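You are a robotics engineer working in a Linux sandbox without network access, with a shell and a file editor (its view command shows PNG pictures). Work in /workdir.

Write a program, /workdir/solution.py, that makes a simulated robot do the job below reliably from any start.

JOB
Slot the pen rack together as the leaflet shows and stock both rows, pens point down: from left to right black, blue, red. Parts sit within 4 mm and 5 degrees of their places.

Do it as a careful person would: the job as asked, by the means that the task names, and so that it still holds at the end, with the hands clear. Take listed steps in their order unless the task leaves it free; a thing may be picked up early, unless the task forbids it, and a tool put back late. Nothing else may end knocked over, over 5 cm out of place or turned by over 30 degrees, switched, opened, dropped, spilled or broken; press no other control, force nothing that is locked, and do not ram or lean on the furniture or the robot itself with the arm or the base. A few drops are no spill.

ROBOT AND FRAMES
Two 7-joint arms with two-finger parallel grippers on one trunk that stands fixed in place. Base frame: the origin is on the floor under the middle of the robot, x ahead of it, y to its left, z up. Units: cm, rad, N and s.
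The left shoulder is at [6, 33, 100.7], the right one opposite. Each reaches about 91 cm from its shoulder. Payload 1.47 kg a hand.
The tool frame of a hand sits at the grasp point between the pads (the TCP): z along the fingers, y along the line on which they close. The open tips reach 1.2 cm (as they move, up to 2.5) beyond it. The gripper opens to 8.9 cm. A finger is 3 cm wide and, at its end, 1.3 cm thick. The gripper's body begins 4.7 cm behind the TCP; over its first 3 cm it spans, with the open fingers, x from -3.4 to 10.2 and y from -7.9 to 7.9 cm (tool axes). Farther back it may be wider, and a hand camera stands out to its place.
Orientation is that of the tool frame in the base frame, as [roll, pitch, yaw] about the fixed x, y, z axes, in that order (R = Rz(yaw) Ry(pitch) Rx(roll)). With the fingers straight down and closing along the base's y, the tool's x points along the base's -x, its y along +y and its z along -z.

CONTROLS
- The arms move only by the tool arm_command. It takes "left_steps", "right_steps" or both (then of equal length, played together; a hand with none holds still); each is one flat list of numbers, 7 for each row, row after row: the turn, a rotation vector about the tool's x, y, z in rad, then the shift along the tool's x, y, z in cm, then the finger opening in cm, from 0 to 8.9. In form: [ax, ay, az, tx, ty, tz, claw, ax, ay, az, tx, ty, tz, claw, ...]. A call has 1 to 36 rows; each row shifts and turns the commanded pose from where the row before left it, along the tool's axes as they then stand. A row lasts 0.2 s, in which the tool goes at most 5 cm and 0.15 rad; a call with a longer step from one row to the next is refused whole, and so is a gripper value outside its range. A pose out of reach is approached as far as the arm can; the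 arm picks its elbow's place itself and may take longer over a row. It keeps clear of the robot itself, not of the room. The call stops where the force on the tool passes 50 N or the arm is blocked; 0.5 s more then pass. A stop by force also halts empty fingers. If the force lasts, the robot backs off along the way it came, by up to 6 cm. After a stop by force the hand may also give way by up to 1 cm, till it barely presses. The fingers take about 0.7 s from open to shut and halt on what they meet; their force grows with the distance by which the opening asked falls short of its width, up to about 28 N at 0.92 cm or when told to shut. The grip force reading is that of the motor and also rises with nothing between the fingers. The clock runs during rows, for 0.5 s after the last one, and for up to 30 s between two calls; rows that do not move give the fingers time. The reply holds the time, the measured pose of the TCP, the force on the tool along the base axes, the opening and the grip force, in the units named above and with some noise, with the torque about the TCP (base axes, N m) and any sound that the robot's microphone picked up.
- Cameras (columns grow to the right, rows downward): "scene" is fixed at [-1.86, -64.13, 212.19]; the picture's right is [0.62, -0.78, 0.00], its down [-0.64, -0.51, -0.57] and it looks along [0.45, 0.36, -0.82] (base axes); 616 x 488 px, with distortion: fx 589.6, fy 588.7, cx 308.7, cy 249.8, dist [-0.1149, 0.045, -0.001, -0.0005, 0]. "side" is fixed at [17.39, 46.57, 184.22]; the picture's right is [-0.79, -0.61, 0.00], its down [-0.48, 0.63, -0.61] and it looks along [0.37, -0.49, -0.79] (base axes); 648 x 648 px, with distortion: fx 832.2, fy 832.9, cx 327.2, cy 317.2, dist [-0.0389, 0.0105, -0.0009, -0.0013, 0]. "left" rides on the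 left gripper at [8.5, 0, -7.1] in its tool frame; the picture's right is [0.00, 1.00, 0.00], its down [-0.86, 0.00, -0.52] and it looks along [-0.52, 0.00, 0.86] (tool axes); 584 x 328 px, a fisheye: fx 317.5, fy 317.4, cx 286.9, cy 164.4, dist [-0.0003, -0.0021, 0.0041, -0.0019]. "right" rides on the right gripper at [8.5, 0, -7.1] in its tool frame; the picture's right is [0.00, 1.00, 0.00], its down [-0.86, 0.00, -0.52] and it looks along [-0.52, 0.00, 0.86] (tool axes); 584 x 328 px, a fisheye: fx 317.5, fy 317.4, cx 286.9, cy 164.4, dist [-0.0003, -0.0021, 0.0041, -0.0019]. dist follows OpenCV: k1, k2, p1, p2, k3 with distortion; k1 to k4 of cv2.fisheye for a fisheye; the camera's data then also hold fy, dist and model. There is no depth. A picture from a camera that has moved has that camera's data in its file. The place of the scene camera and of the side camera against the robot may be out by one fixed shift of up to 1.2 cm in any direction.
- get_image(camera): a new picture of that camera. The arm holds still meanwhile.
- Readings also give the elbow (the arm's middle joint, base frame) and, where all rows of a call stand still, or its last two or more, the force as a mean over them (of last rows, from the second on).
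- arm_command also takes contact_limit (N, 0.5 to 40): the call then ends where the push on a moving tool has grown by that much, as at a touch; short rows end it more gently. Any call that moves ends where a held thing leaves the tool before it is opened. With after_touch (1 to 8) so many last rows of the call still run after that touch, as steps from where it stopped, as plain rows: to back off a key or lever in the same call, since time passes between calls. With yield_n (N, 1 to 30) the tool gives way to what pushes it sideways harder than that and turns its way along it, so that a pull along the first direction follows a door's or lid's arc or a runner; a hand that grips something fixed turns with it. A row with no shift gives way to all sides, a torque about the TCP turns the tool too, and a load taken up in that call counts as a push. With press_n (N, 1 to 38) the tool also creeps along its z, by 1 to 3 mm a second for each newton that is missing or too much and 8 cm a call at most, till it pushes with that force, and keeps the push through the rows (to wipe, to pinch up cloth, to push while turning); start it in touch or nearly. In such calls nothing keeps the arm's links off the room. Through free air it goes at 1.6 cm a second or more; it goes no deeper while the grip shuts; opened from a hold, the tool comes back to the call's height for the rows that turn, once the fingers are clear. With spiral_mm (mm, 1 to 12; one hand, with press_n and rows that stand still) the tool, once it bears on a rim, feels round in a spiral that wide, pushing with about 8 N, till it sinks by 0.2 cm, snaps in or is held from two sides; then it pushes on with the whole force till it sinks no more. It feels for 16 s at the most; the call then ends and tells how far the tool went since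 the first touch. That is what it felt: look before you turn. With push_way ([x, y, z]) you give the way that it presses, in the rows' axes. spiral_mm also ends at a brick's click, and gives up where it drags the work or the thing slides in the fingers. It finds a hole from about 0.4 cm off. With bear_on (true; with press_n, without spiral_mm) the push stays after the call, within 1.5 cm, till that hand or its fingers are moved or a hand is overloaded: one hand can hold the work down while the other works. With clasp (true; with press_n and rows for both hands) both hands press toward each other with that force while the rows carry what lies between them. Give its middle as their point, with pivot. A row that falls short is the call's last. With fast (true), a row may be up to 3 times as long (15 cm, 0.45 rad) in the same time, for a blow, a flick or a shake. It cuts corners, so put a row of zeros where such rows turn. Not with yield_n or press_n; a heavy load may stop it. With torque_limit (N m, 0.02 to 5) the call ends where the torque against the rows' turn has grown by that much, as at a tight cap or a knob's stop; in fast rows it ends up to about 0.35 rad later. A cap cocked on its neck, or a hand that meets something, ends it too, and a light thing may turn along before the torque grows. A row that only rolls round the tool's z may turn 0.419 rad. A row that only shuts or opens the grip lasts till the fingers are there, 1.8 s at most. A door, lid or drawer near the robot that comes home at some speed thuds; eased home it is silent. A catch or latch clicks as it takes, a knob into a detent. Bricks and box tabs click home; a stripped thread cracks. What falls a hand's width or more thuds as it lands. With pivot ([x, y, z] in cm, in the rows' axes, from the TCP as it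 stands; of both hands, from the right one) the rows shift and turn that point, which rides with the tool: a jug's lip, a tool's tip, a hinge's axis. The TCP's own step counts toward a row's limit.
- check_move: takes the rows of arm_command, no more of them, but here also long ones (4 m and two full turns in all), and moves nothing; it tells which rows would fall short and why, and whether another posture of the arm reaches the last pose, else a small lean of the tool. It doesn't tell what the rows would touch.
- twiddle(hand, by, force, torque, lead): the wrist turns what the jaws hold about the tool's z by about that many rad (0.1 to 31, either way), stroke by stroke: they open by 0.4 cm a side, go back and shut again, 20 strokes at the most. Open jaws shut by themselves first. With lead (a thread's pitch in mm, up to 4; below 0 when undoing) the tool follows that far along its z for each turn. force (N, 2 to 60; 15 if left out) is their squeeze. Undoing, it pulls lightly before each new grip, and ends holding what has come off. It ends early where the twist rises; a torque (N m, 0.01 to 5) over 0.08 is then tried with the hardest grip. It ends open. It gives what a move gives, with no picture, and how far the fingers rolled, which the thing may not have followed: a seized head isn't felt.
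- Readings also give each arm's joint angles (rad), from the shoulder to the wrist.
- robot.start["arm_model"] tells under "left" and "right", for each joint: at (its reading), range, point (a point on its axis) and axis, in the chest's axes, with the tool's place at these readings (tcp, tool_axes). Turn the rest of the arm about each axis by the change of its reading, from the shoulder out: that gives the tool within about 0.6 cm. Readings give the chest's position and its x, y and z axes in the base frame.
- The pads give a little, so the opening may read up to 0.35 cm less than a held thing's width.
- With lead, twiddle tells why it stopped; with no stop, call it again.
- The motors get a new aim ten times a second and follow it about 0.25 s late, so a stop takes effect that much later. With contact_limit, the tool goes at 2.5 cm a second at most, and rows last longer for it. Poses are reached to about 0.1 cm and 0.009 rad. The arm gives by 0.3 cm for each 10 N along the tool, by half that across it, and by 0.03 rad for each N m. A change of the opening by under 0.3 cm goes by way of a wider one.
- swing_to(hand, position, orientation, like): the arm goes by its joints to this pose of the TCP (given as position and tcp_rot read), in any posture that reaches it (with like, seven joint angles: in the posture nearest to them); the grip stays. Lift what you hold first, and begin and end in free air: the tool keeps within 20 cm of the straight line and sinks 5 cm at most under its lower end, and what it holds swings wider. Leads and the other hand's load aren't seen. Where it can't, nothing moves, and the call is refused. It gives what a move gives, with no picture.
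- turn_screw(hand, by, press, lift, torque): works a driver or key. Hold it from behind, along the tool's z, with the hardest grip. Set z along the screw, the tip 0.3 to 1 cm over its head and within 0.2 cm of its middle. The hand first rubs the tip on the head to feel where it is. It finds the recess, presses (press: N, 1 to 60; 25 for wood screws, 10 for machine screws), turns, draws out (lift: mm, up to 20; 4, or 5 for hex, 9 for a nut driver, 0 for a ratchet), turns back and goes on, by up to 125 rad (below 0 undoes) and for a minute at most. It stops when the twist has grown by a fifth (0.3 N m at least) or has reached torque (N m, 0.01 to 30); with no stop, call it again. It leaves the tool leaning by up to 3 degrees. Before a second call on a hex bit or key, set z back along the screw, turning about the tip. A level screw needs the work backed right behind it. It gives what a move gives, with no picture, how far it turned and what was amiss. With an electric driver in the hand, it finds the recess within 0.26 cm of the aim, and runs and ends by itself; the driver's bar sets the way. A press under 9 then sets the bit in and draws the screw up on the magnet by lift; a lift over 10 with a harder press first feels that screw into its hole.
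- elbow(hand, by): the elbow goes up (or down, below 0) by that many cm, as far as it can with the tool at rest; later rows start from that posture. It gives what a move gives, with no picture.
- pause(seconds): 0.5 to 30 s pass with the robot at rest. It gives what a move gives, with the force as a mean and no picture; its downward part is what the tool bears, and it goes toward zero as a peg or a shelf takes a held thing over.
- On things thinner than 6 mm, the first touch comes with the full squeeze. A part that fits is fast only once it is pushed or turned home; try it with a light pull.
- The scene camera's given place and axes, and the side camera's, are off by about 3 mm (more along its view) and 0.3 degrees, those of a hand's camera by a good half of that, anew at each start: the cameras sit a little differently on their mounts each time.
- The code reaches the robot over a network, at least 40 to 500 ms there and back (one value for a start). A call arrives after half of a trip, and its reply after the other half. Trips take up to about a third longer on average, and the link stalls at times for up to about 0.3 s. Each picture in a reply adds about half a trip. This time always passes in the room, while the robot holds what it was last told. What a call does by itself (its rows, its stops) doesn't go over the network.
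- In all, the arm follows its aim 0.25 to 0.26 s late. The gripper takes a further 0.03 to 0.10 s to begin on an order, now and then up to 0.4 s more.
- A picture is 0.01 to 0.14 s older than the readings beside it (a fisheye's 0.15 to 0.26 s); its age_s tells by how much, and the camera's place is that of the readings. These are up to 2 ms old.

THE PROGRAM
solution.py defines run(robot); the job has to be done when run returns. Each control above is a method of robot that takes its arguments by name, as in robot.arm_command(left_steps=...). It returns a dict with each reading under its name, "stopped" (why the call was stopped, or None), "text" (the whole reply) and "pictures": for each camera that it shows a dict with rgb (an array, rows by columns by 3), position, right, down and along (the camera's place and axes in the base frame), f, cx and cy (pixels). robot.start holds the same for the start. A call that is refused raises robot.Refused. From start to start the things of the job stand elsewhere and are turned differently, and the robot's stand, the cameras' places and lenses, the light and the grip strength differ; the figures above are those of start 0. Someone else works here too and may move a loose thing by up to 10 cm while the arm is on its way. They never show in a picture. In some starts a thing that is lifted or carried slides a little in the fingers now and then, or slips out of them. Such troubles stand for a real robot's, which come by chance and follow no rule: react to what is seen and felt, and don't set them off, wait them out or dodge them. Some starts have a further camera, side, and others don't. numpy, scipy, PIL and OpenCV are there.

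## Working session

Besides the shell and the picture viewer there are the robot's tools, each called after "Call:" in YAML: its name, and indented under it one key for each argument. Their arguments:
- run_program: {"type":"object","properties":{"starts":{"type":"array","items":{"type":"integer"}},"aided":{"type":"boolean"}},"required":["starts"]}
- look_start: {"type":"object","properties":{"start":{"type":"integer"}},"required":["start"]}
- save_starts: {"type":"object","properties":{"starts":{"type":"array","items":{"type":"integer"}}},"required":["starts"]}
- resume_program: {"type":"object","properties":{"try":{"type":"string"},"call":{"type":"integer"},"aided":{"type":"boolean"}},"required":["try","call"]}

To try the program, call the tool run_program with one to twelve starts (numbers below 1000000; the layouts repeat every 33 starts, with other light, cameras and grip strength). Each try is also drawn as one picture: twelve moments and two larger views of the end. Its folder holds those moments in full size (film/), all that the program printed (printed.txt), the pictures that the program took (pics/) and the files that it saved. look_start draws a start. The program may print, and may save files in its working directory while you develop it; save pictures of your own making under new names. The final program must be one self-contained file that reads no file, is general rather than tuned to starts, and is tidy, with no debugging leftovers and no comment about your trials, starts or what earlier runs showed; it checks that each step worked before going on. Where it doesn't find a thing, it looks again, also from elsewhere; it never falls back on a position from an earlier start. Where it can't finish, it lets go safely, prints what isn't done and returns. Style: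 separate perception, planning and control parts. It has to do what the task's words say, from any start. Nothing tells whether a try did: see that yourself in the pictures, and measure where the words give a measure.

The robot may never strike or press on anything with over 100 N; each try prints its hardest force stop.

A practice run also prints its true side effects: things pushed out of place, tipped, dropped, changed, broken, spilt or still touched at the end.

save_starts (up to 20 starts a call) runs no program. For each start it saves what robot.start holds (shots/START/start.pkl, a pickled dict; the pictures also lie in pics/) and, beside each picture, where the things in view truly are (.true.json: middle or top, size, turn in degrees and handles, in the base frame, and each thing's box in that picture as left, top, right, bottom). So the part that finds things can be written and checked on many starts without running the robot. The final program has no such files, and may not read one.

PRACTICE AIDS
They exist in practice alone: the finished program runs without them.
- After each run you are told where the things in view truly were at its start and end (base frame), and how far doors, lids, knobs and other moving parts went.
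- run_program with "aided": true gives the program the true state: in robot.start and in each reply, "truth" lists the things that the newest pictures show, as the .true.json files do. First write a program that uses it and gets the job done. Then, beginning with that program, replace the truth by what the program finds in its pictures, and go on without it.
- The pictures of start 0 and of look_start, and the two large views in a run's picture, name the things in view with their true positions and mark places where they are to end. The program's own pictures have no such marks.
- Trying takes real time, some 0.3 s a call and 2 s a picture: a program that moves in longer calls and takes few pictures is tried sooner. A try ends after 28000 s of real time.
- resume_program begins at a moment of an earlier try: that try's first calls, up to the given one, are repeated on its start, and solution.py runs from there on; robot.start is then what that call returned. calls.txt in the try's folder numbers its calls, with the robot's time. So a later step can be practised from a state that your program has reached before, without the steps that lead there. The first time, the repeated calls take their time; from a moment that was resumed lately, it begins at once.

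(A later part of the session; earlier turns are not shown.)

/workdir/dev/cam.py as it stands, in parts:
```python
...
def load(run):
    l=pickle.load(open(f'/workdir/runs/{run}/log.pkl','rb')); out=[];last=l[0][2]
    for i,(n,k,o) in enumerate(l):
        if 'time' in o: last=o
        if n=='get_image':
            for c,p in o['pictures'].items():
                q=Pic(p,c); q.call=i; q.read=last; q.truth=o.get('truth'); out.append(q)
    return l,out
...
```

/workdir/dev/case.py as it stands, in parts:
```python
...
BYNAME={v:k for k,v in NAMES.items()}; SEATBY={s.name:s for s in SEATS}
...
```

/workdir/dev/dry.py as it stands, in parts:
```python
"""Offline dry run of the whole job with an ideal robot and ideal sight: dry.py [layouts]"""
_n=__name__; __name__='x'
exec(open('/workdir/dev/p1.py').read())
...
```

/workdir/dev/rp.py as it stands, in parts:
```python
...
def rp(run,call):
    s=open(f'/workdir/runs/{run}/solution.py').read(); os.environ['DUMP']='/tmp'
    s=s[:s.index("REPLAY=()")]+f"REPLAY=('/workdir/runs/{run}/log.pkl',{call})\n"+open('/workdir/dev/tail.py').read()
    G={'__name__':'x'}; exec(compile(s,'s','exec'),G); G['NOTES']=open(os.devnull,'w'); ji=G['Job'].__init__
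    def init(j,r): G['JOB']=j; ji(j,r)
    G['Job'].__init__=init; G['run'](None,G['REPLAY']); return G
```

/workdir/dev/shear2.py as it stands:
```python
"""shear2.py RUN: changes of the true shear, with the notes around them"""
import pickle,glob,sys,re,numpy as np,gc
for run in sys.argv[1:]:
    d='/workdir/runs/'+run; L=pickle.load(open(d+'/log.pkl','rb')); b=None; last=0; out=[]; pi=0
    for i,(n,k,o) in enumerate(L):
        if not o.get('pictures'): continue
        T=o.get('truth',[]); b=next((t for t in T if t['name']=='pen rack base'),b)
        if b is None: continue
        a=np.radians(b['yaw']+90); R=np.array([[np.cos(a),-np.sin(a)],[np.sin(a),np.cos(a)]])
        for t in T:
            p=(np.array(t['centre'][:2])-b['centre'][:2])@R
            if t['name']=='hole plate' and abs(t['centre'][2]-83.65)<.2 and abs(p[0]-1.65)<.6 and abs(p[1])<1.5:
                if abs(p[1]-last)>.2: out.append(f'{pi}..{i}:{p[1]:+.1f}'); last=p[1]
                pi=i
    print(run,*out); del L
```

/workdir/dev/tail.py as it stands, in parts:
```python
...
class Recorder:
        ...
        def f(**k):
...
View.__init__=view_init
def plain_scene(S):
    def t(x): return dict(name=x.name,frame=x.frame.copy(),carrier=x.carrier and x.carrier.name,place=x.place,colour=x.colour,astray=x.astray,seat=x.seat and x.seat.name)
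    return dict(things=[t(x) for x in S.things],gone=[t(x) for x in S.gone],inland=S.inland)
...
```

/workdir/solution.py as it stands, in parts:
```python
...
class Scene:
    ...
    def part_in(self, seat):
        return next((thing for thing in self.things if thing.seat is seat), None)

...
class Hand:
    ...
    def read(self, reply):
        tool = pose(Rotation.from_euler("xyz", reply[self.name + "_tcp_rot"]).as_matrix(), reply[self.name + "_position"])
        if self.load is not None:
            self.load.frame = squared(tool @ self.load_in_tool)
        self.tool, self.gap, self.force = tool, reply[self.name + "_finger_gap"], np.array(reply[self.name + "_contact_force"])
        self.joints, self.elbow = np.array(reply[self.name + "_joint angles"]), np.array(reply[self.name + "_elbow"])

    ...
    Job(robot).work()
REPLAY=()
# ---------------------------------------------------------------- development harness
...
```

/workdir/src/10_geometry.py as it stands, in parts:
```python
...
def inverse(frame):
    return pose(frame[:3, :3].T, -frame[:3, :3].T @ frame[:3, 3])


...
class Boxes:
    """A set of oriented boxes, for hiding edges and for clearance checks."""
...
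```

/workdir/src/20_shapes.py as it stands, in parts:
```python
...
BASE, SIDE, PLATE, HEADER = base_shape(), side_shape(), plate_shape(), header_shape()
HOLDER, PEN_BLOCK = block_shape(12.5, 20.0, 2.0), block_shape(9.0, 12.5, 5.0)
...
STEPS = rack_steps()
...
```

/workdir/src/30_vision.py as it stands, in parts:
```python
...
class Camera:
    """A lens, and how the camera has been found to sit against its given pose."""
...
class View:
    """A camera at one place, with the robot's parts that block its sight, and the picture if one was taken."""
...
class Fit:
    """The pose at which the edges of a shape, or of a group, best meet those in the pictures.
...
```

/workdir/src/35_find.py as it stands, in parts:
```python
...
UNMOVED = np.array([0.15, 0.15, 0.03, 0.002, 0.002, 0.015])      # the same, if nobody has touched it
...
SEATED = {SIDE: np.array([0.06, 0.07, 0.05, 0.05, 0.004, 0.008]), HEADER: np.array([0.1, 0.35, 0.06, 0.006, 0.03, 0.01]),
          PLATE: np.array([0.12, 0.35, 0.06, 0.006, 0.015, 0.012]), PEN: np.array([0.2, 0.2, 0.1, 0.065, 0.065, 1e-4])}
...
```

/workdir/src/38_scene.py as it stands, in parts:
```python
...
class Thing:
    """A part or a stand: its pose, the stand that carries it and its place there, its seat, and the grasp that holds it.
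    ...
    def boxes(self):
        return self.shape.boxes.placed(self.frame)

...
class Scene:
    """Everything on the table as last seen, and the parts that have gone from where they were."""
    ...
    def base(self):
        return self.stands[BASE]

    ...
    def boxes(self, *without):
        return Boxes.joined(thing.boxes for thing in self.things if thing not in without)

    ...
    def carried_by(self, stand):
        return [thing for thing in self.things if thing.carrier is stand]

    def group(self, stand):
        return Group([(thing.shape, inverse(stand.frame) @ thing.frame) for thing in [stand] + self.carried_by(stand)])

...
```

View /workdir/start0/pics/000_side.png

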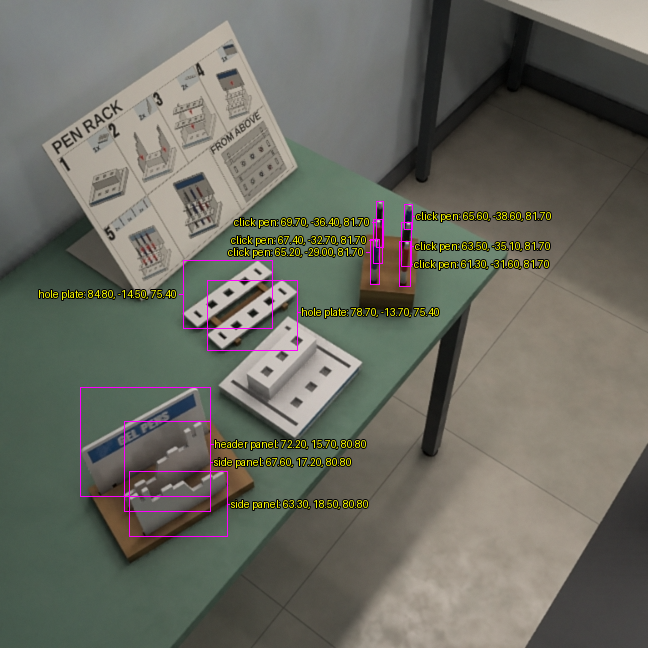

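```bash
cd /workdir && cat dev/load.py dev/case.py | head -120; nproc; free -g
```

```text
import pickle,json,glob,sys,time
for f in sorted(glob.glob('/workdir/src/*.py')): exec(compile(open(f).read(),f,'exec'))
def note(*a):
    if globals().get('DEBUG'): print(*a)
def rpy(F): return np.r_[F[:3,3],Rotation.from_matrix(F[:3,:3]).as_euler('xyz',degrees=True)]
def tw(F): t=as_twist(F); return np.r_[t[:3],np.degrees(t[3:])]
np.set_printoptions(precision=2,suppress=True,linewidth=170)
SH={'left':np.array([6,33,100.7]),'right':np.array([6,-33,100.7])}
def toolof(o,h): return pose(Rotation.from_euler('xyz',o[h+'_tcp_rot']).as_matrix(),o[h+'_position'])
def layout(n):
    T={}
    for f in glob.glob(f'/workdir/shots/{n}/pics/*.true.json'):
        for t in json.load(open(f))['things']:
            if 'yaw' in t: T[(t['name'],tuple(t['centre']))]=t
    g=lambda nm:sorted([t for t in T.values() if t['name']==nm],key=lambda t:t['centre'][0])
    F=lambda t,z,a:shift(t['centre'][0],t['centre'][1],z)@spin(Z,t['yaw']+a)
    L=dict(plates=[F(t,75.45,90) for t in g('hole plate')],header=F(g('header panel')[0],74.6,90),sides=[F(t,74.6,90) for t in g('side panel')],pens=[F(t,74.6,0) for t in g('click pen')])
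    L['base']=[F(t,74,90) for t in g('pen rack base')]; L['block']=[F(t,74,90) for t in g('pen block')]
    return L,T
def xya(F): return np.r_[F[:3,3],heading(F[:3,0])]
def logviews(run):
    l=pickle.load(open(f'/workdir/runs/{run}/log.pkl','rb')); out=[];last=l[0][2]; st=last
    cams={c:Camera(p) for c,p in st['pictures'].items()}
    off={h:(toolof(st,h)@CAMERA)[:3,3]-st['pictures'][h]['position'] for h in SH}
    for i,(n,k,o) in enumerate(l):
        if 'time' in o: last=o
        if n=='get_image':
            for c,p in o['pictures'].items():
                v=View(cams[c],moved(camera_pose(p),off.get(c,0)),Boxes.joined(Body(SH[h],last[h+'_finger_gap']).boxes(toolof(last,h),np.array(last[h+'_elbow'])) for h in SH),p['rgb']); v.name=c; v.read=last; v.truth=o.get('truth'); v.call=i; out.append(v)
    return out,cams,l
def drawfit(fits,vi=0,scale=3,crop=True):
    v=fits[0].outlines[vi].view
    im=cv2.resize(np.clip(v.image[...,::-1],0,255).astype(np.uint8),None,fx=scale,fy=scale,interpolation=cv2.INTER_CUBIC); U=[]
    for f in fits:
        o=f.outlines[vi]; u=v.project(apply(f.frame,o.points)); U.append(u)
        for a,ok,m in zip(u,o.found,f.misses[vi]):
            cv2.circle(im,tuple(((a+.5)*scale-.5).round().astype(int)),1,(0,255,0) if ok and abs(m)<.9 else (0,0,255),-1)
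    U=np.vstack(U)
    if crop and len(U):
        a=np.maximum((U.min(0)-12)*scale,0).astype(int); b=((U.max(0)+12)*scale).astype(int); im=im[a[1]:b[1],a[0]:b[0]]
    return im
def sheet(ims,path,width=1900):
    x=y=h=0; pos=[]
    for im in ims:
        if x+im.shape[1]>width and x: x=0;y+=h;h=0
        pos.append((x,y)); x+=im.shape[1]+4; h=max(h,im.shape[0]+4)
    out=np.zeros((y+h,max(p[0]+im.shape[1] for p,im in zip(pos,ims)),3),np.uint8)
    for (x,y),im in zip(pos,ims): out[y:y+im.shape[0],x:x+im.shape[1]]=im
    cv2.imwrite(path,out)
def flatten(v,F,x0,x1,z0,z1,y,res=0.02,ax='xz'):
    a,b=np.meshgrid(np.arange(x0,x1,res),np.arange(z1,z0,-res)); c=0*a+y
    P=np.stack({'xz':[a,c,b],'yz':[c,a,b],'yx':[b,a,c]}[ax],-1)
    im=np.ascontiguousarray(np.clip(v.colours(v.project(apply(F,P)))[...,::-1],0,255).astype(np.uint8))
    for x in np.arange(np.ceil(x0),x1):
        cv2.putText(im,f'{x:.0f}',(int((x-x0)/res),12),0,.4,(0,255,255))
        for z in np.arange(np.ceil(z0),z1): cv2.circle(im,(int((x-x0)/res),int((z1-z)/res)),1,(0,255,255),-1)
    for z in np.arange(np.ceil(z0),z1): cv2.putText(im,f'{z:.0f}',(0,int((z1-z)/res)),0,.4,(0,255,255))
    return im
exec(open('/workdir/dev/load.py').read())
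BYNAME={v:k for k,v in NAMES.items()}; SEATBY={s.name:s for s in SEATS}
def load_case(path):
    d=pickle.load(open(path,'rb')); S=Scene(); cams={}
    for h,p in d['start'].items():
        c=Camera(p); c.error,c.gains=d['cams'][h]; cams[h]=c
    V=[]
    for h,given,fr,ha,png in d['views']:
        rgb=cv2.imdecode(png,cv2.IMREAD_UNCHANGED); v=View(cams[h],given,Boxes(fr,ha),rgb); v.rgb=rgb; v.name=h; V.append(v)
    def mk(t):
        x=Thing(BYNAME[t['name']],t['frame'],None,t['place'],t['colour'],t['astray']); x.seat=SEATBY.get(t['seat']); x._c=t['carrier']; return x
    S.things=[mk(t) for t in d['before']['things']]; S.gone=[mk(t) for t in d['before']['gone']]
    for t in S.things:
        if t.shape in (BASE,HOLDER,PEN_BLOCK): S.stands[t.shape]=t
    for t in S.things+S.gone: t.carrier=t._c and S.stands[BYNAME[t._c]]
    S.inland=d['before']['inland']; S.views=V[:4]; S.furniture=furniture(*S.base.frame[:2,3])
    return S,V,(BYNAME[d['kind'][0]],d['kind'][1]),d
TN={'side panel':'side panel','hole plate':'hole plate','header':'header panel','pen':'click pen'}
def truth_of(d):
    T={}
    for i in sorted(d['truths'])[-8:]:
        tr=d['truths'][i]
        for t in (tr['things'] if isinstance(tr,dict) else tr):
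            if t['name']==TN[d['kind'][0]]: T[tuple(np.round(t.get('centre') or t.get('top'),0))]=t
    return list(T.values())
2
               total        used        free      shared  buff/cache   available
Mem:               3           0           3           0           0           3
Swap:              0           0           0
```

```bash
cd /workdir && mkdir -p /tmp/sh && cat > dev/dump_shear.py <<'E'
"""dump_shear.py RUN..: every measure_rack call with both plates seated -> /tmp/sh/RUN.pkl"""
import os,sys,pickle,numpy as np,cv2
for run in sys.argv[1:]:
    s=open(f'/workdir/runs/{run}/solution.py').read(); os.environ['DUMP']='/tmp'
    s=s[:s.index("REPLAY=()")]+f"REPLAY=('/workdir/runs/{run}/log.pkl',99999)\n"+open('/workdir/dev/tail.py').read()
    G={'__name__':'x'}; exec(compile(s,'s','exec'),G); G['NOTES']=open(os.devnull,'w'); ji=G['Job'].__init__
    def init(j,r): G['JOB']=j; ji(j,r)
    G['Job'].__init__=init; out=[]; mr=G['Scene'].measure_rack
    def measure_rack(S,views):
        if all(S.part_in(x) for x in G['STEPS'][1]):
            R=G['REC']; H=G['JOB'].arms.hands
            out.append(dict(call=len(R.log)-1,before=G['plain_scene'](S),held=[i for i,t in enumerate(S.things) if t.grasp],truths={i:o['truth'] for i,(_,_,o) in list(enumerate(R.log))[-40:] if 'truth' in o and o.get('pictures')},
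              start={h.name:{k:(v if k!='rgb' else np.zeros(np.shape(v),bool)[...,:1]) for k,v in R.start['pictures'][h.name].items() if k!='truth'} for h in H},cams={h.name:(h.camera.error,h.camera.gains) for h in H},kind=('pen',None),
              views=[(next(h.name for h in H if h.camera is v.camera),v.given,v.blocked.frames,v.blocked.halves,cv2.imencode('.png',np.asarray(v.rgb,np.uint8))[1]) for v in views]))
        return mr(S,views)
    G['Scene'].measure_rack=measure_rack; G['run'](None,G['REPLAY'])
    pickle.dump(out,open(f'/tmp/sh/{run}.pkl','wb')); print(run,len(out),flush=True); del G,out
E
export OMP_NUM_THREADS=1
(python3 dev/dump_shear.py 027_start65 027_start69 2>&1 | tail -5) & (python3 dev/dump_shear.py 027_start70 027_start63 2>&1 | tail -5); wait
```

```text
KeyError: 'left'

027_start70 33
ENDOFLOG replay differs at 499: arm_command ['left_steps'] vs check_move ['left_steps']
027_start63 31
Still running in the background as job /tmp/bash_jobs.1000/1af7900f1828 (pid 21732).
```

```bash
cat /tmp/bash_jobs.1000/1af7900f1828/stdout; ls -la /tmp/sh; ps aux | grep dump_shear | head
```

```text
KeyError: 'left'

027_start70 33
ENDOFLOG replay differs at 499: arm_command ['left_steps'] vs check_move ['left_steps']
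027_start63 31
Trouble: the black pen of the back row does not sit in its place.
Not in place: black pen of the back row.
027_start65 56
ENDOFLOG replay differs at 389: check_move ['left_steps'] vs check_move ['right_steps']
027_start69 21
total 138292
drwxr-xr-x  2 agent agent     4096 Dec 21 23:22 .
drwxrwxrwt 15 root  root      4096 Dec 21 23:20 ..
-rw-r--r--  1 agent agent 28571733 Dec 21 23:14 027_start63.pkl
-rw-r--r--  1 agent agent 63509174 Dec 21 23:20 027_start65.pkl
-rw-r--r--  1 agent agent 19126173 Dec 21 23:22 027_start69.pkl
-rw-r--r--  1 agent agent 30386562 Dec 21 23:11 027_start70.pkl
agent    21764  0.0  0.0   4320  2664 ?        S    23:23   0:00 grep dump_shear
```

```bash
cd /workdir && cat > dev/shear_case.py <<'E'
exec(open('/workdir/dev/case.py').read())
def load_shear(d):
    S=Scene(); cams={}
    for h,p in d['start'].items():
        c=Camera(p); c.error,c.gains=d['cams'][h]; cams[h]=c
    V=[]
    for h,given,fr,ha,png in d['views']:
        rgb=cv2.imdecode(png,cv2.IMREAD_UNCHANGED); v=View(cams[h],given,Boxes(fr,ha),rgb); v.rgb=rgb; v.name=h; V.append(v)
    def mk(t):
        x=Thing(BYNAME[t['name']],t['frame'],None,t['place'],t['colour'],t['astray']); x.seat=SEATBY.get(t['seat']); x._c=t['carrier']; return x
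    S.things=[mk(t) for t in d['before']['things']]
    for t in S.things:
        if t.shape in (BASE,HOLDER,PEN_BLOCK): S.stands[t.shape]=t
    for t in S.things: t.carrier=t._c and S.stands[BYNAME[t._c]]
    b=None; y=np.nan
    for i in sorted(d['truths']):
        T=d['truths'][i]; b=next((t for t in T if t['name']=='pen rack base'),b)
        if b is None: continue
        a=np.radians(b['yaw']+90); R=np.array([[np.cos(a),-np.sin(a)],[np.sin(a),np.cos(a)]])
        for t in T:
            p=(np.array(t['centre'][:2])-b['centre'][:2])@R
            if t['name']=='hole plate' and abs(t['centre'][2]-83.65)<.2 and abs(p[0]-1.65)<.6 and abs(p[1])<1.5: y=p[1]
    return S,V,y
E
cat > /tmp/t1.py <<'E'
exec(open('/workdir/dev/shear_case.py').read())
for run,lo in (('027_start65',430),('027_start63',470)):
  for d in pickle.load(open(f'/tmp/sh/{run}.pkl','rb')):
    if d['call']<lo: continue
    S,V,y=load_shear(d); old=S.shear; t=time.time()
    g=Fit(S.group(S.base),S.base.expected,V,UNMOVED,S.boxes(S.base,*S.carried_by(S.base))); t1=time.time()-t
    P=S.part_in(STEPS[1][1]); t=time.time()
    fits=[Fit(PLATE,P.expected,V,SEATED[PLATE],S.boxes(P),start=s*np.eye(6)[1]) for s in (-.55,0,.55)]
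    print(run,d['call'],len(V),f'true {y:+.2f} old {old:+.2f} group {g.support:.2f} {t1:.2f}s |',*[f'{(inverse(S.base.frame)@f.frame)[1,3]:+.2f} {f.hits}/{f.count} e{f.evidence:.0f} |' for f in fits],f'{time.time()-t:.2f}s')
E
OMP_NUM_THREADS=1 timeout 300 python3 /tmp/t1.py
```

```text
027_start65 433 2 true +0.00 old +0.01 group 0.68 0.29s | -0.67 177/247 e66 | +0.03 230/248 e118 | +0.04 236/254 e122 | 0.12s
027_start65 436 2 true +0.00 old -0.01 group 0.66 0.28s | -0.75 128/198 e39 | -0.01 186/198 e97 | +0.01 185/204 e93 | 0.12s
027_start65 442 2 true +0.00 old -0.01 group 0.58 0.31s | -0.76 124/173 e46 | -0.05 167/177 e87 | +0.06 150/185 e67 | 0.17s
027_start65 449 2 true +0.50 old -0.04 group 0.42 0.43s | -0.23 119/186 e35 | -0.12 131/190 e46 | +0.55 170/201 e80 | 0.16s
027_start65 468 2 true +0.60 old -0.04 group 0.41 0.43s | -0.39 75/139 e12 | +0.34 88/154 e19 | +0.56 113/159 e41 | 0.15s
027_start65 472 2 true +0.60 old -0.04 group 0.34 0.40s | -0.44 51/131 e-8 | +0.01 65/143 e1 | +0.52 101/141 e38 | 0.15s
027_start65 476 2 true +0.60 old -0.04 group 0.37 0.30s | -0.42 43/115 e-9 | +0.50 65/117 e12 | +0.56 73/114 e22 | 0.14s
027_start65 490 2 true +0.60 old -0.04 group 0.35 0.39s | -0.35 40/121 e-14 | +0.49 79/130 e20 | +0.49 78/128 e20 | 0.15s
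027_start65 494 2 true +0.60 old -0.04 group 0.37 0.40s | -0.34 55/133 e-5 | +0.49 77/141 e14 | +0.49 77/142 e13 | 0.15s
027_start65 498 2 true +0.60 old -0.04 group 0.45 0.36s | -0.23 157/239 e49 | +0.48 181/242 e72 | +0.49 182/241 e74 | 0.17s
027_start65 501 2 true +0.60 old +0.58 group 0.52 0.41s | -0.73 117/206 e24 | +0.17 154/220 e55 | +0.58 166/222 e66 | 0.15s
027_start65 507 2 true +0.60 old +0.58 group 0.47 0.32s | -0.22 85/140 e22 | +0.03 88/140 e25 | +0.58 94/145 e29 | 0.11s
027_start65 514 2 true +0.60 old +0.55 group 0.46 0.33s | -0.34 97/163 e24 | +0.11 105/168 e29 | +0.55 113/165 e39 | 0.11s
027_start65 532 4 true +0.60 old +0.56 group 0.45 0.83s | -0.69 179/420 e-10 | +0.21 217/403 e36 | +0.59 294/428 e101 | 0.31s
027_start65 549 4 true +0.60 old +0.58 group 0.51 0.88s | -0.76 247/489 e27 | +0.28 268/449 e66 | +0.61 347/421 e158 | 0.30s
027_start65 565 4 true +0.60 old +0.63 group 0.48 0.88s | -0.79 196/417 e8 | +0.32 235/448 e33 | +0.58 321/462 e113 | 0.28s
027_start65 610 4 true +0.60 old +0.64 group 0.48 0.87s | -0.31 259/485 e41 | +0.20 288/466 e78 | +0.58 385/467 e175 | 0.29s
027_start65 628 4 true +0.60 old +0.59 group 0.65 0.85s | -0.70 285/492 e64 | +0.01 325/472 e113 | +0.57 427/475 e213 | 0.31s
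027_start65 654 4 true +0.60 old +0.58 group 0.51 0.87s | -0.74 205/418 e17 | +0.55 289/414 e103 | +0.59 293/425 e102 | 0.29s
027_start65 701 4 true +0.60 old +0.65 group 0.51 0.80s | -0.75 228/450 e26 | +0.13 254/447 e53 | +0.61 350/447 e149 | 0.32s
027_start65 718 4 true +0.60 old +0.58 group 0.60 0.86s | -0.58 230/407 e47 | +0.21 249/379 e78 | +0.55 302/356 e142 | 0.22s
027_start65 735 4 true +0.60 old +0.59 group 0.66 0.71s | -0.36 315/527 e78 | +0.60 425/505 e198 | +0.60 421/501 e196 | 0.33s
027_start65 764 4 true +0.60 old +0.59 group 0.45 0.77s | -0.40 125/237 e18 | +0.31 129/236 e23 | +0.54 154/224 e53 | 0.28s
027_start65 793 4 true +0.60 old +0.62 group 0.52 0.89s | -0.79 282/485 e64 | +0.14 309/455 e104 | +0.63 379/452 e176 | 0.30s
027_start65 811 4 true +0.60 old +0.58 group 0.63 0.83s | -0.52 190/384 e17 | +0.51 279/369 e113 | +0.57 319/378 e149 | 0.28s
027_start65 827 4 true +0.60 old +0.58 group 0.73 0.78s | -0.63 398/611 e123 | +0.07 421/592 e155 | +0.57 506/591 e240 | 0.33s
027_start65 856 4 true +0.60 old +0.57 group 0.51 0.68s | -0.18 100/197 e11 | -0.18 100/198 e11 | +0.52 137/200 e47 | 0.27s
027_start65 889 4 true +0.60 old +0.63 group 0.59 0.82s | -0.37 270/490 e50 | +0.58 377/474 e164 | +0.60 385/474 e172 | 0.25s
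027_start65 906 4 true +0.60 old +0.56 group 0.77 0.88s | -0.63 247/379 e76 | +0.12 300/388 e125 | +0.52 355/381 e184 | 0.29s
027_start65 945 4 true +0.60 old +0.62 group 0.52 0.90s | -0.75 234/383 e62 | +0.24 257/397 e78 | +0.61 341/394 e164 | 0.31s
027_start65 962 4 true +0.60 old +0.57 group 0.64 0.78s | -0.41 230/387 e56 | +0.51 313/371 e146 | +0.51 312/371 e145 | 0.29s
027_start65 978 4 true +0.60 old +0.55 group 0.71 0.65s | -0.19 80/139 e17 | -0.05 80/134 e20 | +0.61 107/130 e48 | 0.24s
027_start65 1018 4 true +0.60 old +0.50 group 0.47 0.81s | -0.83 243/445 e43 | +0.55 365/432 e171 | +0.55 366/431 e172 | 0.32s
027_start65 1036 4 true +0.60 old +0.56 group 0.66 0.80s | -0.44 213/379 e42 | +0.53 315/360 e153 | +0.54 329/374 e161 | 0.23s
027_start63 479 2 true +0.00 old +0.02 group 0.72 0.31s | -0.68 124/159 e52 | +0.01 157/171 e80 | +0.43 133/181 e52 | 0.11s
027_start63 482 2 true +0.00 old +0.00 group 0.71 0.35s | -0.38 123/148 e56 | -0.00 138/153 e69 | +0.31 116/163 e43 | 0.11s
027_start63 488 2 true +0.00 old +0.03 group 0.70 0.27s | -0.36 114/140 e51 | +0.05 131/151 e63 | +0.36 111/152 e43 | 0.10s
027_start63 495 2 true +0.00 old +0.05 group 0.66 0.30s | -0.38 120/143 e56 | +0.04 130/147 e64 | +0.40 116/155 e46 | 0.13s
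```

```bash
cd /workdir && python3 dev/shear2.py 027_start63 027_start70 027_start69; grep -v "trim\|measure base\|measure side\|measure hole\|measure header" runs/027_start63/notes.txt | awk -F'[][ ]' '$2>=485 && $2<=625' | cut -c1-200 | grep -v "measure pen\|HOME.*True" | head -70
```

```text
027_start63 219..224:+0.2 229..231:-0.1 495..507:-0.6 558..566:+0.0 592..597:-0.4 888..897:+0.0
027_start70 569..574:+0.2 617..623:+0.5 691..702:-0.4 736..744:+0.0
027_start69 496..510:-0.6 842..850:-0.2 911..919:-0.5 938..948:+0.3 965..973:-0.3 1026..1038:-0.5
[486 780s] r arm_c {'contact_limit': 2.0} [56.84  5.93 88.95] F [-0.4 -0.1 -0.2] gap 1.32 
[486 780s] peck 0 0 [ 0.18 -0.05 -0.51] [-0.4 -0.1 -0.2]
[488 780s] depths [0.54]
[489 784s] r arm_c {'contact_limit': 2.5} [56.93  5.9  86.11] F [ 0.1  0.2 -1. ] gap 1.32 
[490 786s] r arm_c {'contact_limit': 2.5} [56.97  5.92 85.56] F [0.2 0.1 0.4] gap 1.32 stopped in row 9 (right hand): the force on the tool changed by as much as was asked; the commanded pose now lies
[490 786s] home 2.5 [ 0.14 -0.   -0.03 -0.31 -0.1   0.34] [0.2 0.1 0.4]
[493 791s] SEATED black pen of the front row
[497 796s] r travel 2 [ 41.25 -42.15 110.86 179.97  -0.11   0.11] q [-1.86  0.93  2.26  1.95 -0.69  1.83  0.45]
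[498 800s] swung [-0.25 -0.38  0.    2.    0.    1.52 -0.25]
[501 804s] l travel 2 [ 66.18  15.19  95.77 179.91   4.98  -0.52] q [ 0.41  0.67 -0.21  1.12  0.15  1.45  0.2 ]
[502 812s] l arm_c {'contact_limit': 1.5} [66.26 13.15 95.58] F [ 0.1 -0.4 -0.4] gap 0.02 
[503 820s] l arm_c {'contact_limit': 1.5} [66.1  11.52 95.71] F [ 0.2  2.1 -1. ] gap 0.02 stopped in row 36 (left hand): the force on the tool changed by as much as was asked; the commanded pose now l
[506 828s] l travel 3 [  57.27   -5.23   92.92 -141.69   24.06  -59.7 ] q [ 0.95  0.84 -0.1   1.06 -0.65  1.53 -0.19]
[509 832s] l travel 2 [  50.33   -1.15   93.64 -174.98   34.32 -150.  ] q [ 0.73  0.2   0.1   1.99 -0.79  0.88 -1.31]
[510 832s] SHEARED 1 0.034428252623803335
[510 832s] AUDIT
[512 843s] l travel 2 [  54.94   -4.45   92.88 -159.63  -36.67    0.63] q [ 1.    0.47 -0.16  1.67 -0.76  1.04  1.4 ]
[515 853s] l travel 2 [ 51.29  -0.29  93.51 143.12  30.48 154.64] q [ 0.64  0.3   0.29  1.93 -1.04  1.11 -1.9 ]
[518 860s] l travel 2 [ 40.98  41.93 111.02 179.91  -0.11  -0.29] q [-0.26 -0.39  0.01  2.01  0.    1.51 -0.26]
[520 867s] r travel 2 [ 56.26   7.31  94.24 131.61 -33.12  33.  ] q [ 0.38  0.76  0.85  1.52 -1.51  1.58  1.25]
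[523 874s] r travel 2 [ 52.12   0.9   92.71 132.18  18.11 100.61] q [-0.17  0.31  1.05  2.15 -1.54  0.88  0.01]
[524 874s] HOME red pen of the back row False [ 0.11 -0.18  0.02] [-0.27 -0.66 -0.  ]
[526 887s] r travel 1 [  40.86  -41.82  111.1  -179.91    0.23    0.23] q [-0.43 -0.39  0.14  2.    0.05  1.52 -0.31]
[528 890s] l travel 1 [  59.83   -0.48   96.93 -171.49   -6.93  -31.23] q [ 0.28  0.52  0.45  1.41 -0.41  1.18  0.27]
[531 895s] l travel 1 [  49.57   -3.53   99.38  169.42   39.3  -154.3 ] q [ 0.47  0.42  0.62  1.6  -0.93  1.48 -1.33]
[534 901s] l travel 2 [  40.83   42.12  111.01 -179.62    0.      0.17] q [-0.25 -0.39 -0.01  2.01 -0.01  1.51 -0.25]
[536 905s] r travel 1 [ 58.56  -4.63  95.98 132.53  12.61  98.32] q [-0.22  0.21  0.84  2.11 -1.43  0.6  -0.11]
[539 909s] r travel 1 [ 57.04  -0.02  94.8  164.78  32.49 154.81] q [-0.26  0.37  1.    1.98 -1.13  0.72 -1.34]
[540 909s] HOME black pen of the back row False [ 0.04 -0.03  0.04] [-0.45 -1.28 -0.  ]
[542 924s] r travel 2 [ 41.04 -41.8  111.3  179.91   0.    -0.11] q [-0.81 -0.43  0.43  2.    0.17  1.54 -0.42]
[543 925s] swung [-0.26 -0.39  0.01  2.01  0.    1.51 -0.25]
[545 935s] l travel 2 [ 57.22   5.43  95.5  124.56  22.   120.78] q [ 0.37  0.18  0.36  2.13 -1.5   0.85 -2.17]
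[549 946s] l travel 3 [ 57.78   6.01  95.21 177.79  -7.79  63.48] q [ 0.31  0.38  0.27  1.61 -0.26  1.15  1.77]
[552 950s] l travel 1 [ 41.15  41.96 110.8  179.79   0.    -0.11] q [-0.02 -0.39 -0.18  2.01 -0.07  1.51 -0.18]
[554 953s] r travel 1 [  58.82   -0.44   96.3  -151.32  -12.09  -28.42] q [ 0.11  0.23  0.45  2.02 -0.    0.39  0.96]
[557 956s] r travel 2 [  58.62    6.34   96.77 -147.59  -16.9   -61.48] q [ 0.63  0.34  0.1   1.79 -0.74  0.61  2.23]
[558 956s] SQUARE right -0.5423815770051017 [  65.95   -8.06   95.64 -180.     -0.01   -0.31]
[561 971s] r travel 2 [ 65.79 -10.87  95.48 179.98   0.    -0.69] q [ 0.2   0.62  0.23  1.23 -0.14  1.31  0.44]
[562 977s] r arm_c {'contact_limit': 2.0} [65.92 -8.1  95.67] F [-0.6 -0.2  0. ] gap 0.0 
[565 984s] r travel 2 [  58.45   -7.02   93.77 -149.37   17.7   -59.87] q [0.11 0.17 0.31 2.12 0.71 0.44 0.95]
[568 995s] r travel 2 [ 50.97  -3.04  91.05 169.88  35.92 156.7 ] q [ 0.27  0.11  0.43  2.24 -1.06  0.57 -1.26]
[569 995s] SQUARED -0.5423815770051017
[569 995s] AUDIT
[571 1005s] r travel 2 [ 40.79 -41.95 110.91 179.91  -0.11   0.17] q [-0.22 -0.39 -0.02  2.02 -0.01  1.51 -0.24]
[573 1011s] l travel 1 [  54.96    5.1    94.55 -154.7     2.64 -117.69] q [ 0.45  0.08  0.08  2.18 -0.15  0.45 -1.41]
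[576 1019s] l travel 2 [ 56.41   3.16  94.75 143.7  -14.61   4.01] q [ 0.36  0.15  0.09  2.1   0.91  0.54 -0.28]
[579 1022s] l travel 1 [ 41.04  41.9  111.02 179.91  -0.23  -0.11] q [ 0.   -0.39 -0.19  2.01 -0.07  1.51 -0.18]
[581 1030s] r travel 2 [  55.52   11.65   93.51 -171.89   41.08  162.03] q [ 0.6   0.73  0.55  1.32 -1.12  1.37 -1.38]
[584 1036s] r travel 2 [  52.84   -1.57   92.98 -140.83   24.41 -134.99] q [ 0.18  0.24  0.65  2.08 -1.22  0.9  -2.15]
[585 1036s] STANDUP black pen of the back row 6.072504639312017
[585 1036s] pick pen right -0.77 [ -1.     0.    13.04 180.   -50.     0.  ] 1.1 True None
[587 1048s] r travel 1 [ 56.38   7.52  98.9  158.31  38.22 159.63] q [ 0.17  0.29  0.61  1.9  -1.1   0.56 -1.37]
[591 1057s] r travel 2 [  61.21    4.68   97.38 -172.23  -45.78  -65.89] q [ 0.87  0.92  0.    0.81 -0.78  1.64  2.  ]
[594 1062s] r arm_c {'contact_limit': 3.0} [61.4   5.38 91.42] F [-0.8  0.1  0. ] gap 2.12 
[594 1062s] at [ 0.03 -0.04  0.03  0.05 -0.14 -0.07] False
[595 1063s] gripped 1.07 [-0.7 -0.5  0. ] [ 0.08 -0.05  0.02  0.1   0.21 -0.  ]
[596 1066s] r arm_c {'contact_limit': 3.0} [61.67  5.97 91.79] F [ 1.  -0.3 -0.2] gap 1.07 right hand out of reach, approached as far as the arm can: row 13 (row 13: the arm is stretched; short by 0.4
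[599 1072s] l travel 3 [ 66.68  26.35  93.87 116.37 -25.5   -9.91] q [-0.13  0.69 -0.18  1.46  1.2   1.58 -1.13]
[602 1079s] r arm_c {} [61.78  5.89 91.6 ] F [0.4 0.2 0.2] gap 1.07 right hand out of reach, approached as far as the arm can: row 1 (row 1: the arm is stretched; short by 0.5 cm and 0.017 rad)
[603 1080s] r arm_c {} [61.76  5.94 91.57] F [ 0.9 -0.5  0.3] gap 1.07 right hand out of reach, approached as far as the arm can: row 1 (row 1: the arm is stretched; short by 0.3 cm and 0.017 rad)
[604 1081s] r arm_c {'contact_limit': 2.5} [61.72  5.94 91.41] F [ 0.2 -0.5  1.4] gap 1.07 stopped in row 5 (right hand): the force on the tool changed by as much as was asked; the commanded pose now 
[604 1081s] home 2.5 [-0.05 -0.43 -0.01  1.25  0.57  0.31] [ 0.2 -0.5  1.4]
[607 1086s] r arm_c {} [61.61  5.6  93.66] F [-0.9 -0.5  0.3] gap 2.13 right hand out of reach, approached as far as the arm can: row 3 (row 3: the arm is stretched; short by 0.8 cm and 0.0 rad)
[607 1086s] TROUBLE the right arm fell short of its goal
[611 1091s] l travel 2 [ 68.53  31.24 108.72 179.79 -47.9  -24.81] q [ 0.2   0.04 -0.23  1.96  0.8   0.49 -1.06]
[615 1097s] r travel 2 [  62.91  -21.41  110.21 -179.79  -25.27    0.29] q [ 0.63  0.02 -0.4   1.79 -0.11  0.9   0.27]
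[619 1100s] r travel 1 [ 67.19 -30.16 109.34 179.68 -47.61  24.92] q [ 0.56 -0.01 -0.57  2.01  0.73  0.47 -0.99]
[620 1100s] measure panel holder [58.13 24.57 73.98 -0.09 -0.06 -2.08] d [ 0.01 -0.02 -0.05 -0.09 -0.08  0.04] 161 175 0.89 last 27 38
[620 1100s] HOME header False [-0.09 -0.69 -0.05] [ 0.02 -0.25  0.02]
[622 1110s] r travel 1 [  40.95  -42.06  111.1  -179.91   -0.17   -0.11] q [ 0.26 -0.43 -0.39  2.   -0.15  1.53 -0.09]
```

```bash
cd /workdir && grep -v "trim\|measure base\|measure side\|measure header" runs/027_start70/notes.txt | awk -F'[][ ]' '$2>=545 && $2<=710' | cut -c1-200 | grep -v "HOME.*True\|measure hole" | awk '!/measure pen/ || c[$1]++<1' | head -90
```

```text
[545 892s] measure pen [61.96 10.67 74.93  2.26  0.32  0.23] d [ 0.    0.04 -0.02  2.38  0.54 -0.33] 63 84 0.71 last 59 67
[545 892s] AUDIT
[547 900s] r travel 2 [  40.84  -42.07  111.02 -179.91    0.23    0.29] q [-0.04 -0.39 -0.17  2.01 -0.06  1.52 -0.2 ]
[549 907s] l travel 2 [  60.02    7.31   98.63 -169.71   20.74 -163.29] q [ 0.43  0.16  0.05  1.92 -0.19  0.68 -2.29]
[552 914s] l travel 2 [  63.08   -0.57   94.76 -153.38    7.39  -57.7 ] q [ 0.82  0.67 -0.21  1.24 -0.37  1.22 -0.25]
[555 918s] l travel 2 [ 40.75  42.2  110.96 179.79  -0.23   0.23] q [ 0.49 -0.48 -0.56  2.01 -0.24  1.55 -0.01]
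[556 919s] swung [-0.21 -0.38 -0.03  2.01 -0.01  1.51 -0.24]
[558 926s] r travel 1 [ 58.45  14.63  92.32 156.47  44.69 122.1 ] q [ 0.75  0.84  0.38  1.18 -1.2   1.33 -0.87]
[561 932s] r travel 1 [  53.45    4.39   92.36 -147.19   26.24 -137.8 ] q [ 0.35  0.36  0.54  1.91 -1.14  0.9  -2.15]
[562 932s] measure pen [62.38  3.53 75.01 -0.76 -5.23  0.2 ] d [ 0.15  0.01 -0.05 -0.53 -4.79 -0.01] 142 264 0.53 last 51 77
[562 932s] STANDUP black pen of the back row 4.184994857802174
[562 932s] pick pen right 0.52 [ -0.65   0.    10.53 180.   -30.     0.  ] 1.1 True None
[564 945s] r travel 2 [  63.14   12.12   95.43 -164.1    33.    178.71] q [ 0.65  0.92  0.43  0.89 -0.99  1.38 -1.92]
[565 945s] measure pen [67.65 10.75 78.43 -1.11 -2.3   0.26] d [-0.11  0.03 -0.01  0.42  1.49  0.01] 67 85 0.74 last 67 85
[568 953s] r travel 2 [ 66.25  11.3   94.99 179.56 -32.37 -14.38] q [ 0.71  0.83  0.08  1.03 -0.63  1.06  1.26]
[569 953s] measure pen [67.74 10.72 78.13 -0.02  2.78  0.1 ] d [ 0.02 -0.06 -0.26  1.16  5.18  0.03] 65 94 0.66 last 4 13
[571 958s] r arm_c {'contact_limit': 3.0} [67.65 10.98 88.71] F [-0.1  0.4 -0.1] gap 2.05 
[571 958s] at [ 0.02 -0.09 -0.03 -0.12 -0.04 -0.11] False
[572 960s] gripped 1.04 [0.1 0.1 0.3] [ 0.03 -0.11  0.01 -0.18  0.01 -0.11]
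[573 962s] r arm_c {'contact_limit': 3.0} [67.03 10.84 89.42] F [ 2.2  0.4 -0.6] gap 1.04 
[576 965s] l travel 1 [ 70.16  24.32  92.7  128.    -8.08   6.47] q [-0.17  0.6   0.06  1.54  1.    1.15 -0.59]
[580 974s] l travel 2 [  39.64   33.45   99.76 -147.08   36.1   150.92] q [-0.31 -0.39 -0.19  2.48  0.74  1.37  1.68]
[584 980s] l travel 1 [  49.92   26.12   97.13 -174.01   43.89  142.67] q [-0.13 -0.35  0.12  2.57  1.12  0.64  1.59]
[585 980s] TROUBLE the pen and the rack do not show as they should
[586 990s] r arm_c {'contact_limit': 8.0} [66.99 10.92 97.55] F [ 0.2 -0.3  0. ] gap 1.04 
[589 996s] l travel 2 [ 68.19  33.27 109.04 179.97 -47.9  -24.92] q [-0.13  0.04  0.05  1.96  0.8   0.52 -1.08]
[592 997s] measure panel holder [64.67 29.93 73.99  0.01  0.13 19.1 ] d [-0.12 -0.01 -0.01  0.02  0.13  0.22] 275 280 0.96 last 83 84
[592 997s] measure pen block [ 65.03 -16.09  73.99  -0.07  -0.    -8.6 ] d [-0.07 -0.06  0.01 -0.08 -0.   -0.02] 213 250 0.84 last 102 114
[594 1005s] l travel 1 [ 41.05  42.14 110.84 179.98  -0.17   0.11] q [-0.36 -0.39  0.09  2.02  0.03  1.51 -0.29]
[596 1007s] r travel 1 [ 67.01  10.86  98.39 179.79 -29.97 -14.9 ] q [ 0.7   0.87  0.09  0.85 -0.55  1.18  1.16]
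[599 1011s] l travel 2 [ 69.74  24.86  97.67 122.21 -35.7  -12.09] q [-0.22  0.64  0.01  1.44  1.14  1.41 -1.19]
[600 1011s] measure pen [ 67.65  10.56  85.47  -0.58  -3.89 -14.97] d [ 0.07 -0.06 -2.4  -0.4  -3.94  0.  ] 37 70 0.49 last 37 70
[603 1018s] measure pen [ 67.54  10.71  85.1    0.25   0.16 -14.73] d [-0.04  0.01 -0.05  0.    0.21  0.  ] 36 71 0.47 last 36 71
[603 1018s] depths [-2.7]
[607 1032s] r arm_c {'contact_limit': 2.0} [67.83 10.69 94.67] F [-0.3 -1.2  0.1] gap 1.04 
[607 1032s] peck 0 0 [ 0.2   0.08 -0.73] [-0.3 -1.2  0.1]
[609 1032s] measure pen [ 67.83  10.68  81.69  -0.21  -1.57 -14.85] d [ 0.14 -0.03  0.02 -0.09 -1.33 -0.  ] 33 52 0.58 last 33 52
[609 1032s] depths [0.68]
[610 1039s] r arm_c {'contact_limit': 2.5} [67.96 10.51 92.64] F [ 0.5  0.4 -0.4] gap 1.04 stopped in row 10 (right hand): the force on the tool changed by as much as was asked; the commanded pose now
[611 1040s] r arm_c {'contact_limit': 2.5} [67.91 10.56 92.54] F [ 1.   0.  -0.9] gap 1.04 stopped in row 4 (right hand): the force on the tool changed by as much as was asked; the commanded pose now 
[611 1040s] home 2.5 [ 0.09  0.12  1.16  0.05 -0.44 -0.35] [ 1.   0.  -0.9]
[614 1040s] blocked [  54.85   24.69   93.51 -116.      9.74 -170.73]
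[614 1040s] blocked [  53.77   24.6    93.24 -147.25   24.48  164.99]
[616 1050s] l travel 3 [ 51.97  22.23  96.59 157.68  46.01 106.8 ] q [-0.15 -0.28  0.26  2.55  1.45  0.54  0.97]
[617 1050s] measure pen [ 68.02  10.51  79.5    0.49  -2.36 -15.2 ] d [ 0.32  0.05 -0.13  0.44 -1.93 -0.  ] 37 62 0.55 last 37 62
[617 1050s] depths [2.88]
[618 1054s] r arm_c {'contact_limit': 2.5} [68.17 10.58 92.  ] F [ 0.1 -0.2 -0.7] gap 1.04 
[619 1057s] r arm_c {'contact_limit': 2.5} [68.2  10.49 91.23] F [0.5 0.1 0.5] gap 1.04 
[619 1057s] home 2.5 [ 0.17  0.03 -0.28  0.05 -0.09 -0.35] [0.5 0.1 0.5]
[622 1061s] SEATED black pen of the back row
[624 1061s] measure pen [67.76 10.95 78.32 -1.35 -2.39  0.15] d [ 0.    0.35  0.18 -1.36 -2.32  0.35] 93 141 0.64 last 34 67
[624 1061s] AUDIT
[626 1069s] r travel 1 [ 40.82 -42.04 111.18 179.97  -0.29  -0.17] q [ 0.03 -0.4  -0.22  2.01 -0.08  1.52 -0.17]
[628 1076s] l travel 2 [ 62.31   5.84  93.85 179.51 -35.7   -1.72] q [ 0.08  0.29  0.42  1.99 -0.9   0.45  1.16]
[631 1085s] l travel 2 [ 59.17   3.67  92.07 146.16  26.81 161.98] q [ 0.07  0.58  0.83  1.72 -1.24  1.3  -1.94]
[634 1092s] l travel 2 [ 40.86  41.94 111.15 179.91  -0.11   0.11] q [-1.27 -0.58  0.71  1.99  0.37  1.61 -0.62]
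[635 1094s] swung [-0.28 -0.39  0.02  2.01  0.01  1.51 -0.26]
[637 1101s] r travel 1 [ 58.05  15.    92.64 152.81  37.07 123.59] q [ 0.69  0.72  0.36  1.35 -1.14  1.11 -0.83]
[640 1113s] r travel 2 [  62.23   -1.79   93.19 -147.48   40.11  -74.2 ] q [0.04 0.35 0.45 1.97 1.23 0.36 0.83]
[641 1113s] measure pen [62.44  3.49 74.74 -0.95 -4.26  0.16] d [ 0.   -0.02 -0.28 -0.14  0.95  0.01] 81 282 0.28 last 9 61
[641 1113s] HOME red pen of the front row False [ 0.42  0.11 -0.01] [-0.79 -5.24  0.  ]
[643 1124s] r travel 1 [ 41.13 -41.98 111.02 179.98   0.11   0.  ] q [-0.33 -0.38  0.06  2.    0.02  1.52 -0.27]
[645 1130s] l travel 2 [  56.17   -3.23   94.42  174.41   42.8  -150.63] q [ 0.43  0.56  0.58  1.56 -1.09  1.35 -1.24]
[649 1141s] l travel 3 [  56.22   14.39   95.21 -146.39   26.13  165.41] q [-0.1   0.06  0.27  2.18  0.96  0.76  2.24]
[652 1147s] l travel 2 [  40.99   41.95  110.97 -179.97    0.11   -0.11] q [-0.29 -0.38  0.03  2.01  0.01  1.52 -0.26]
[654 1151s] r travel 1 [ 57.19   3.58  95.41 172.57  -7.28 -10.2 ] q [ 0.33  0.64  0.53  1.26 -0.5   1.37  1.08]
[657 1152s] r travel 1 [ 60.85   1.46  94.79 175.5   -2.41  -3.09] q [ 0.27  0.74  0.55  1.13 -0.45  1.4   0.84]
[658 1152s] measure pen [61.8   6.9  75.02 -4.92  1.06  0.08] d [-0.14 -0.04 -0.01 -2.14  1.69  0.05] 111 231 0.47 last 9 19
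[658 1152s] HOME red pen of the back row False [-0.1   0.13 -0.02] [-0.92  3.54  0.  ]
[660 1163s] r travel 1 [ 40.82 -41.82 110.94 179.98   0.11   0.  ] q [-0.49 -0.4   0.19  2.01  0.07  1.52 -0.32]
[662 1169s] l travel 2 [ 63.19   0.6   94.67 162.32  39.53 177.1 ] q [ 0.27  0.51  0.53  1.65 -1.16  1.03 -1.74]
[665 1174s] l travel 2 [  67.51    7.07   98.4  -151.89   15.3   -54.09] q [ 0.41  0.81  0.36  0.94 -0.8   1.57 -0.27]
[668 1177s] l travel 1 [  41.12   42.08  111.04 -179.79    0.11    0.11] q [-0.29 -0.38  0.03  2.    0.01  1.52 -0.26]
[670 1182s] r travel 1 [ 61.93  -1.28  95.04 133.1   14.61 102.39] q [-0.11  0.39  0.79  1.94 -1.5   0.67 -0.19]
[673 1184s] r travel 1 [ 60.88   2.94  99.23 133.38  15.01 110.12] q [-0.1   0.37  0.84  1.89 -1.38  0.63 -0.39]
[674 1184s] measure pen [67.49  7.08 77.79  1.83  0.83  0.13] d [-0.35  0.07 -0.61  2.07  1.25 -0.01] 54 213 0.25 last 24 49
[674 1184s] HOME blue pen of the back row False [ 0.25  0.01 -0.02] [-0.23 -0.45  0.  ]
[676 1196s] r travel 1 [  40.78  -42.12  110.97 -179.91   -0.23    0.29] q [-0.54 -0.4   0.22  2.02  0.09  1.52 -0.35]
[678 1200s] l travel 1 [  61.12    5.23   94.25 -149.83   22.98 -105.02] q [ 0.17  0.33  0.48  1.88 -1.    0.81 -0.68]
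[681 1204s] l travel 2 [  61.     13.64   94.25 -175.5   -33.69  -79.81] q [-0.56  0.32  0.83  1.98  0.45  0.68 -1.48]
[684 1208s] l travel 1 [  40.67   41.94  110.87 -179.97    0.17    0.29] q [-1.01 -0.49  0.56  2.01  0.25  1.56 -0.5 ]
[685 1209s] swung [-0.26 -0.38  0.01  2.01  0.    1.51 -0.25]
[687 1213s] r travel 1 [ 59.92   7.95  96.61 167.59 -14.73  23.2 ] q [ 0.29  0.71  0.7   1.24 -0.78  1.26  0.69]
[690 1216s] r travel 1 [  64.3     7.56   96.81 -166.5    -5.61  -16.04] q [ 0.15  0.81  0.76  1.12 -0.51  1.14  1.09]
[691 1216s] measure pen [67.46 11.09 77.77  0.86  2.57  0.14] d [-0.33  0.15 -0.53  2.21  4.96  0.01] 79 204 0.38 last 7 25
[691 1216s] SQUARE left 0.5026956816675936 [ 70.84  17.03  95.65 179.99  -4.97   0.12]
[693 1233s] r travel 1 [ 40.94 -41.76 111.02 179.97   0.11  -0.23] q [-0.83 -0.44  0.44  2.    0.18  1.54 -0.43]
[694 1235s] swung [-0.27 -0.38  0.01  2.01  0.    1.52 -0.25]
[697 1239s] l travel 1 [  70.81   20.28   95.6  -179.91   -4.98    0.23] q [ 0.06  0.63  0.21  1.23 -0.16  1.22  0.28]
[698 1246s] l arm_c {'contact_limit': 2.0} [70.82 16.78 95.65] F [-0.3 -0.1  0.4] gap 0.01 
```

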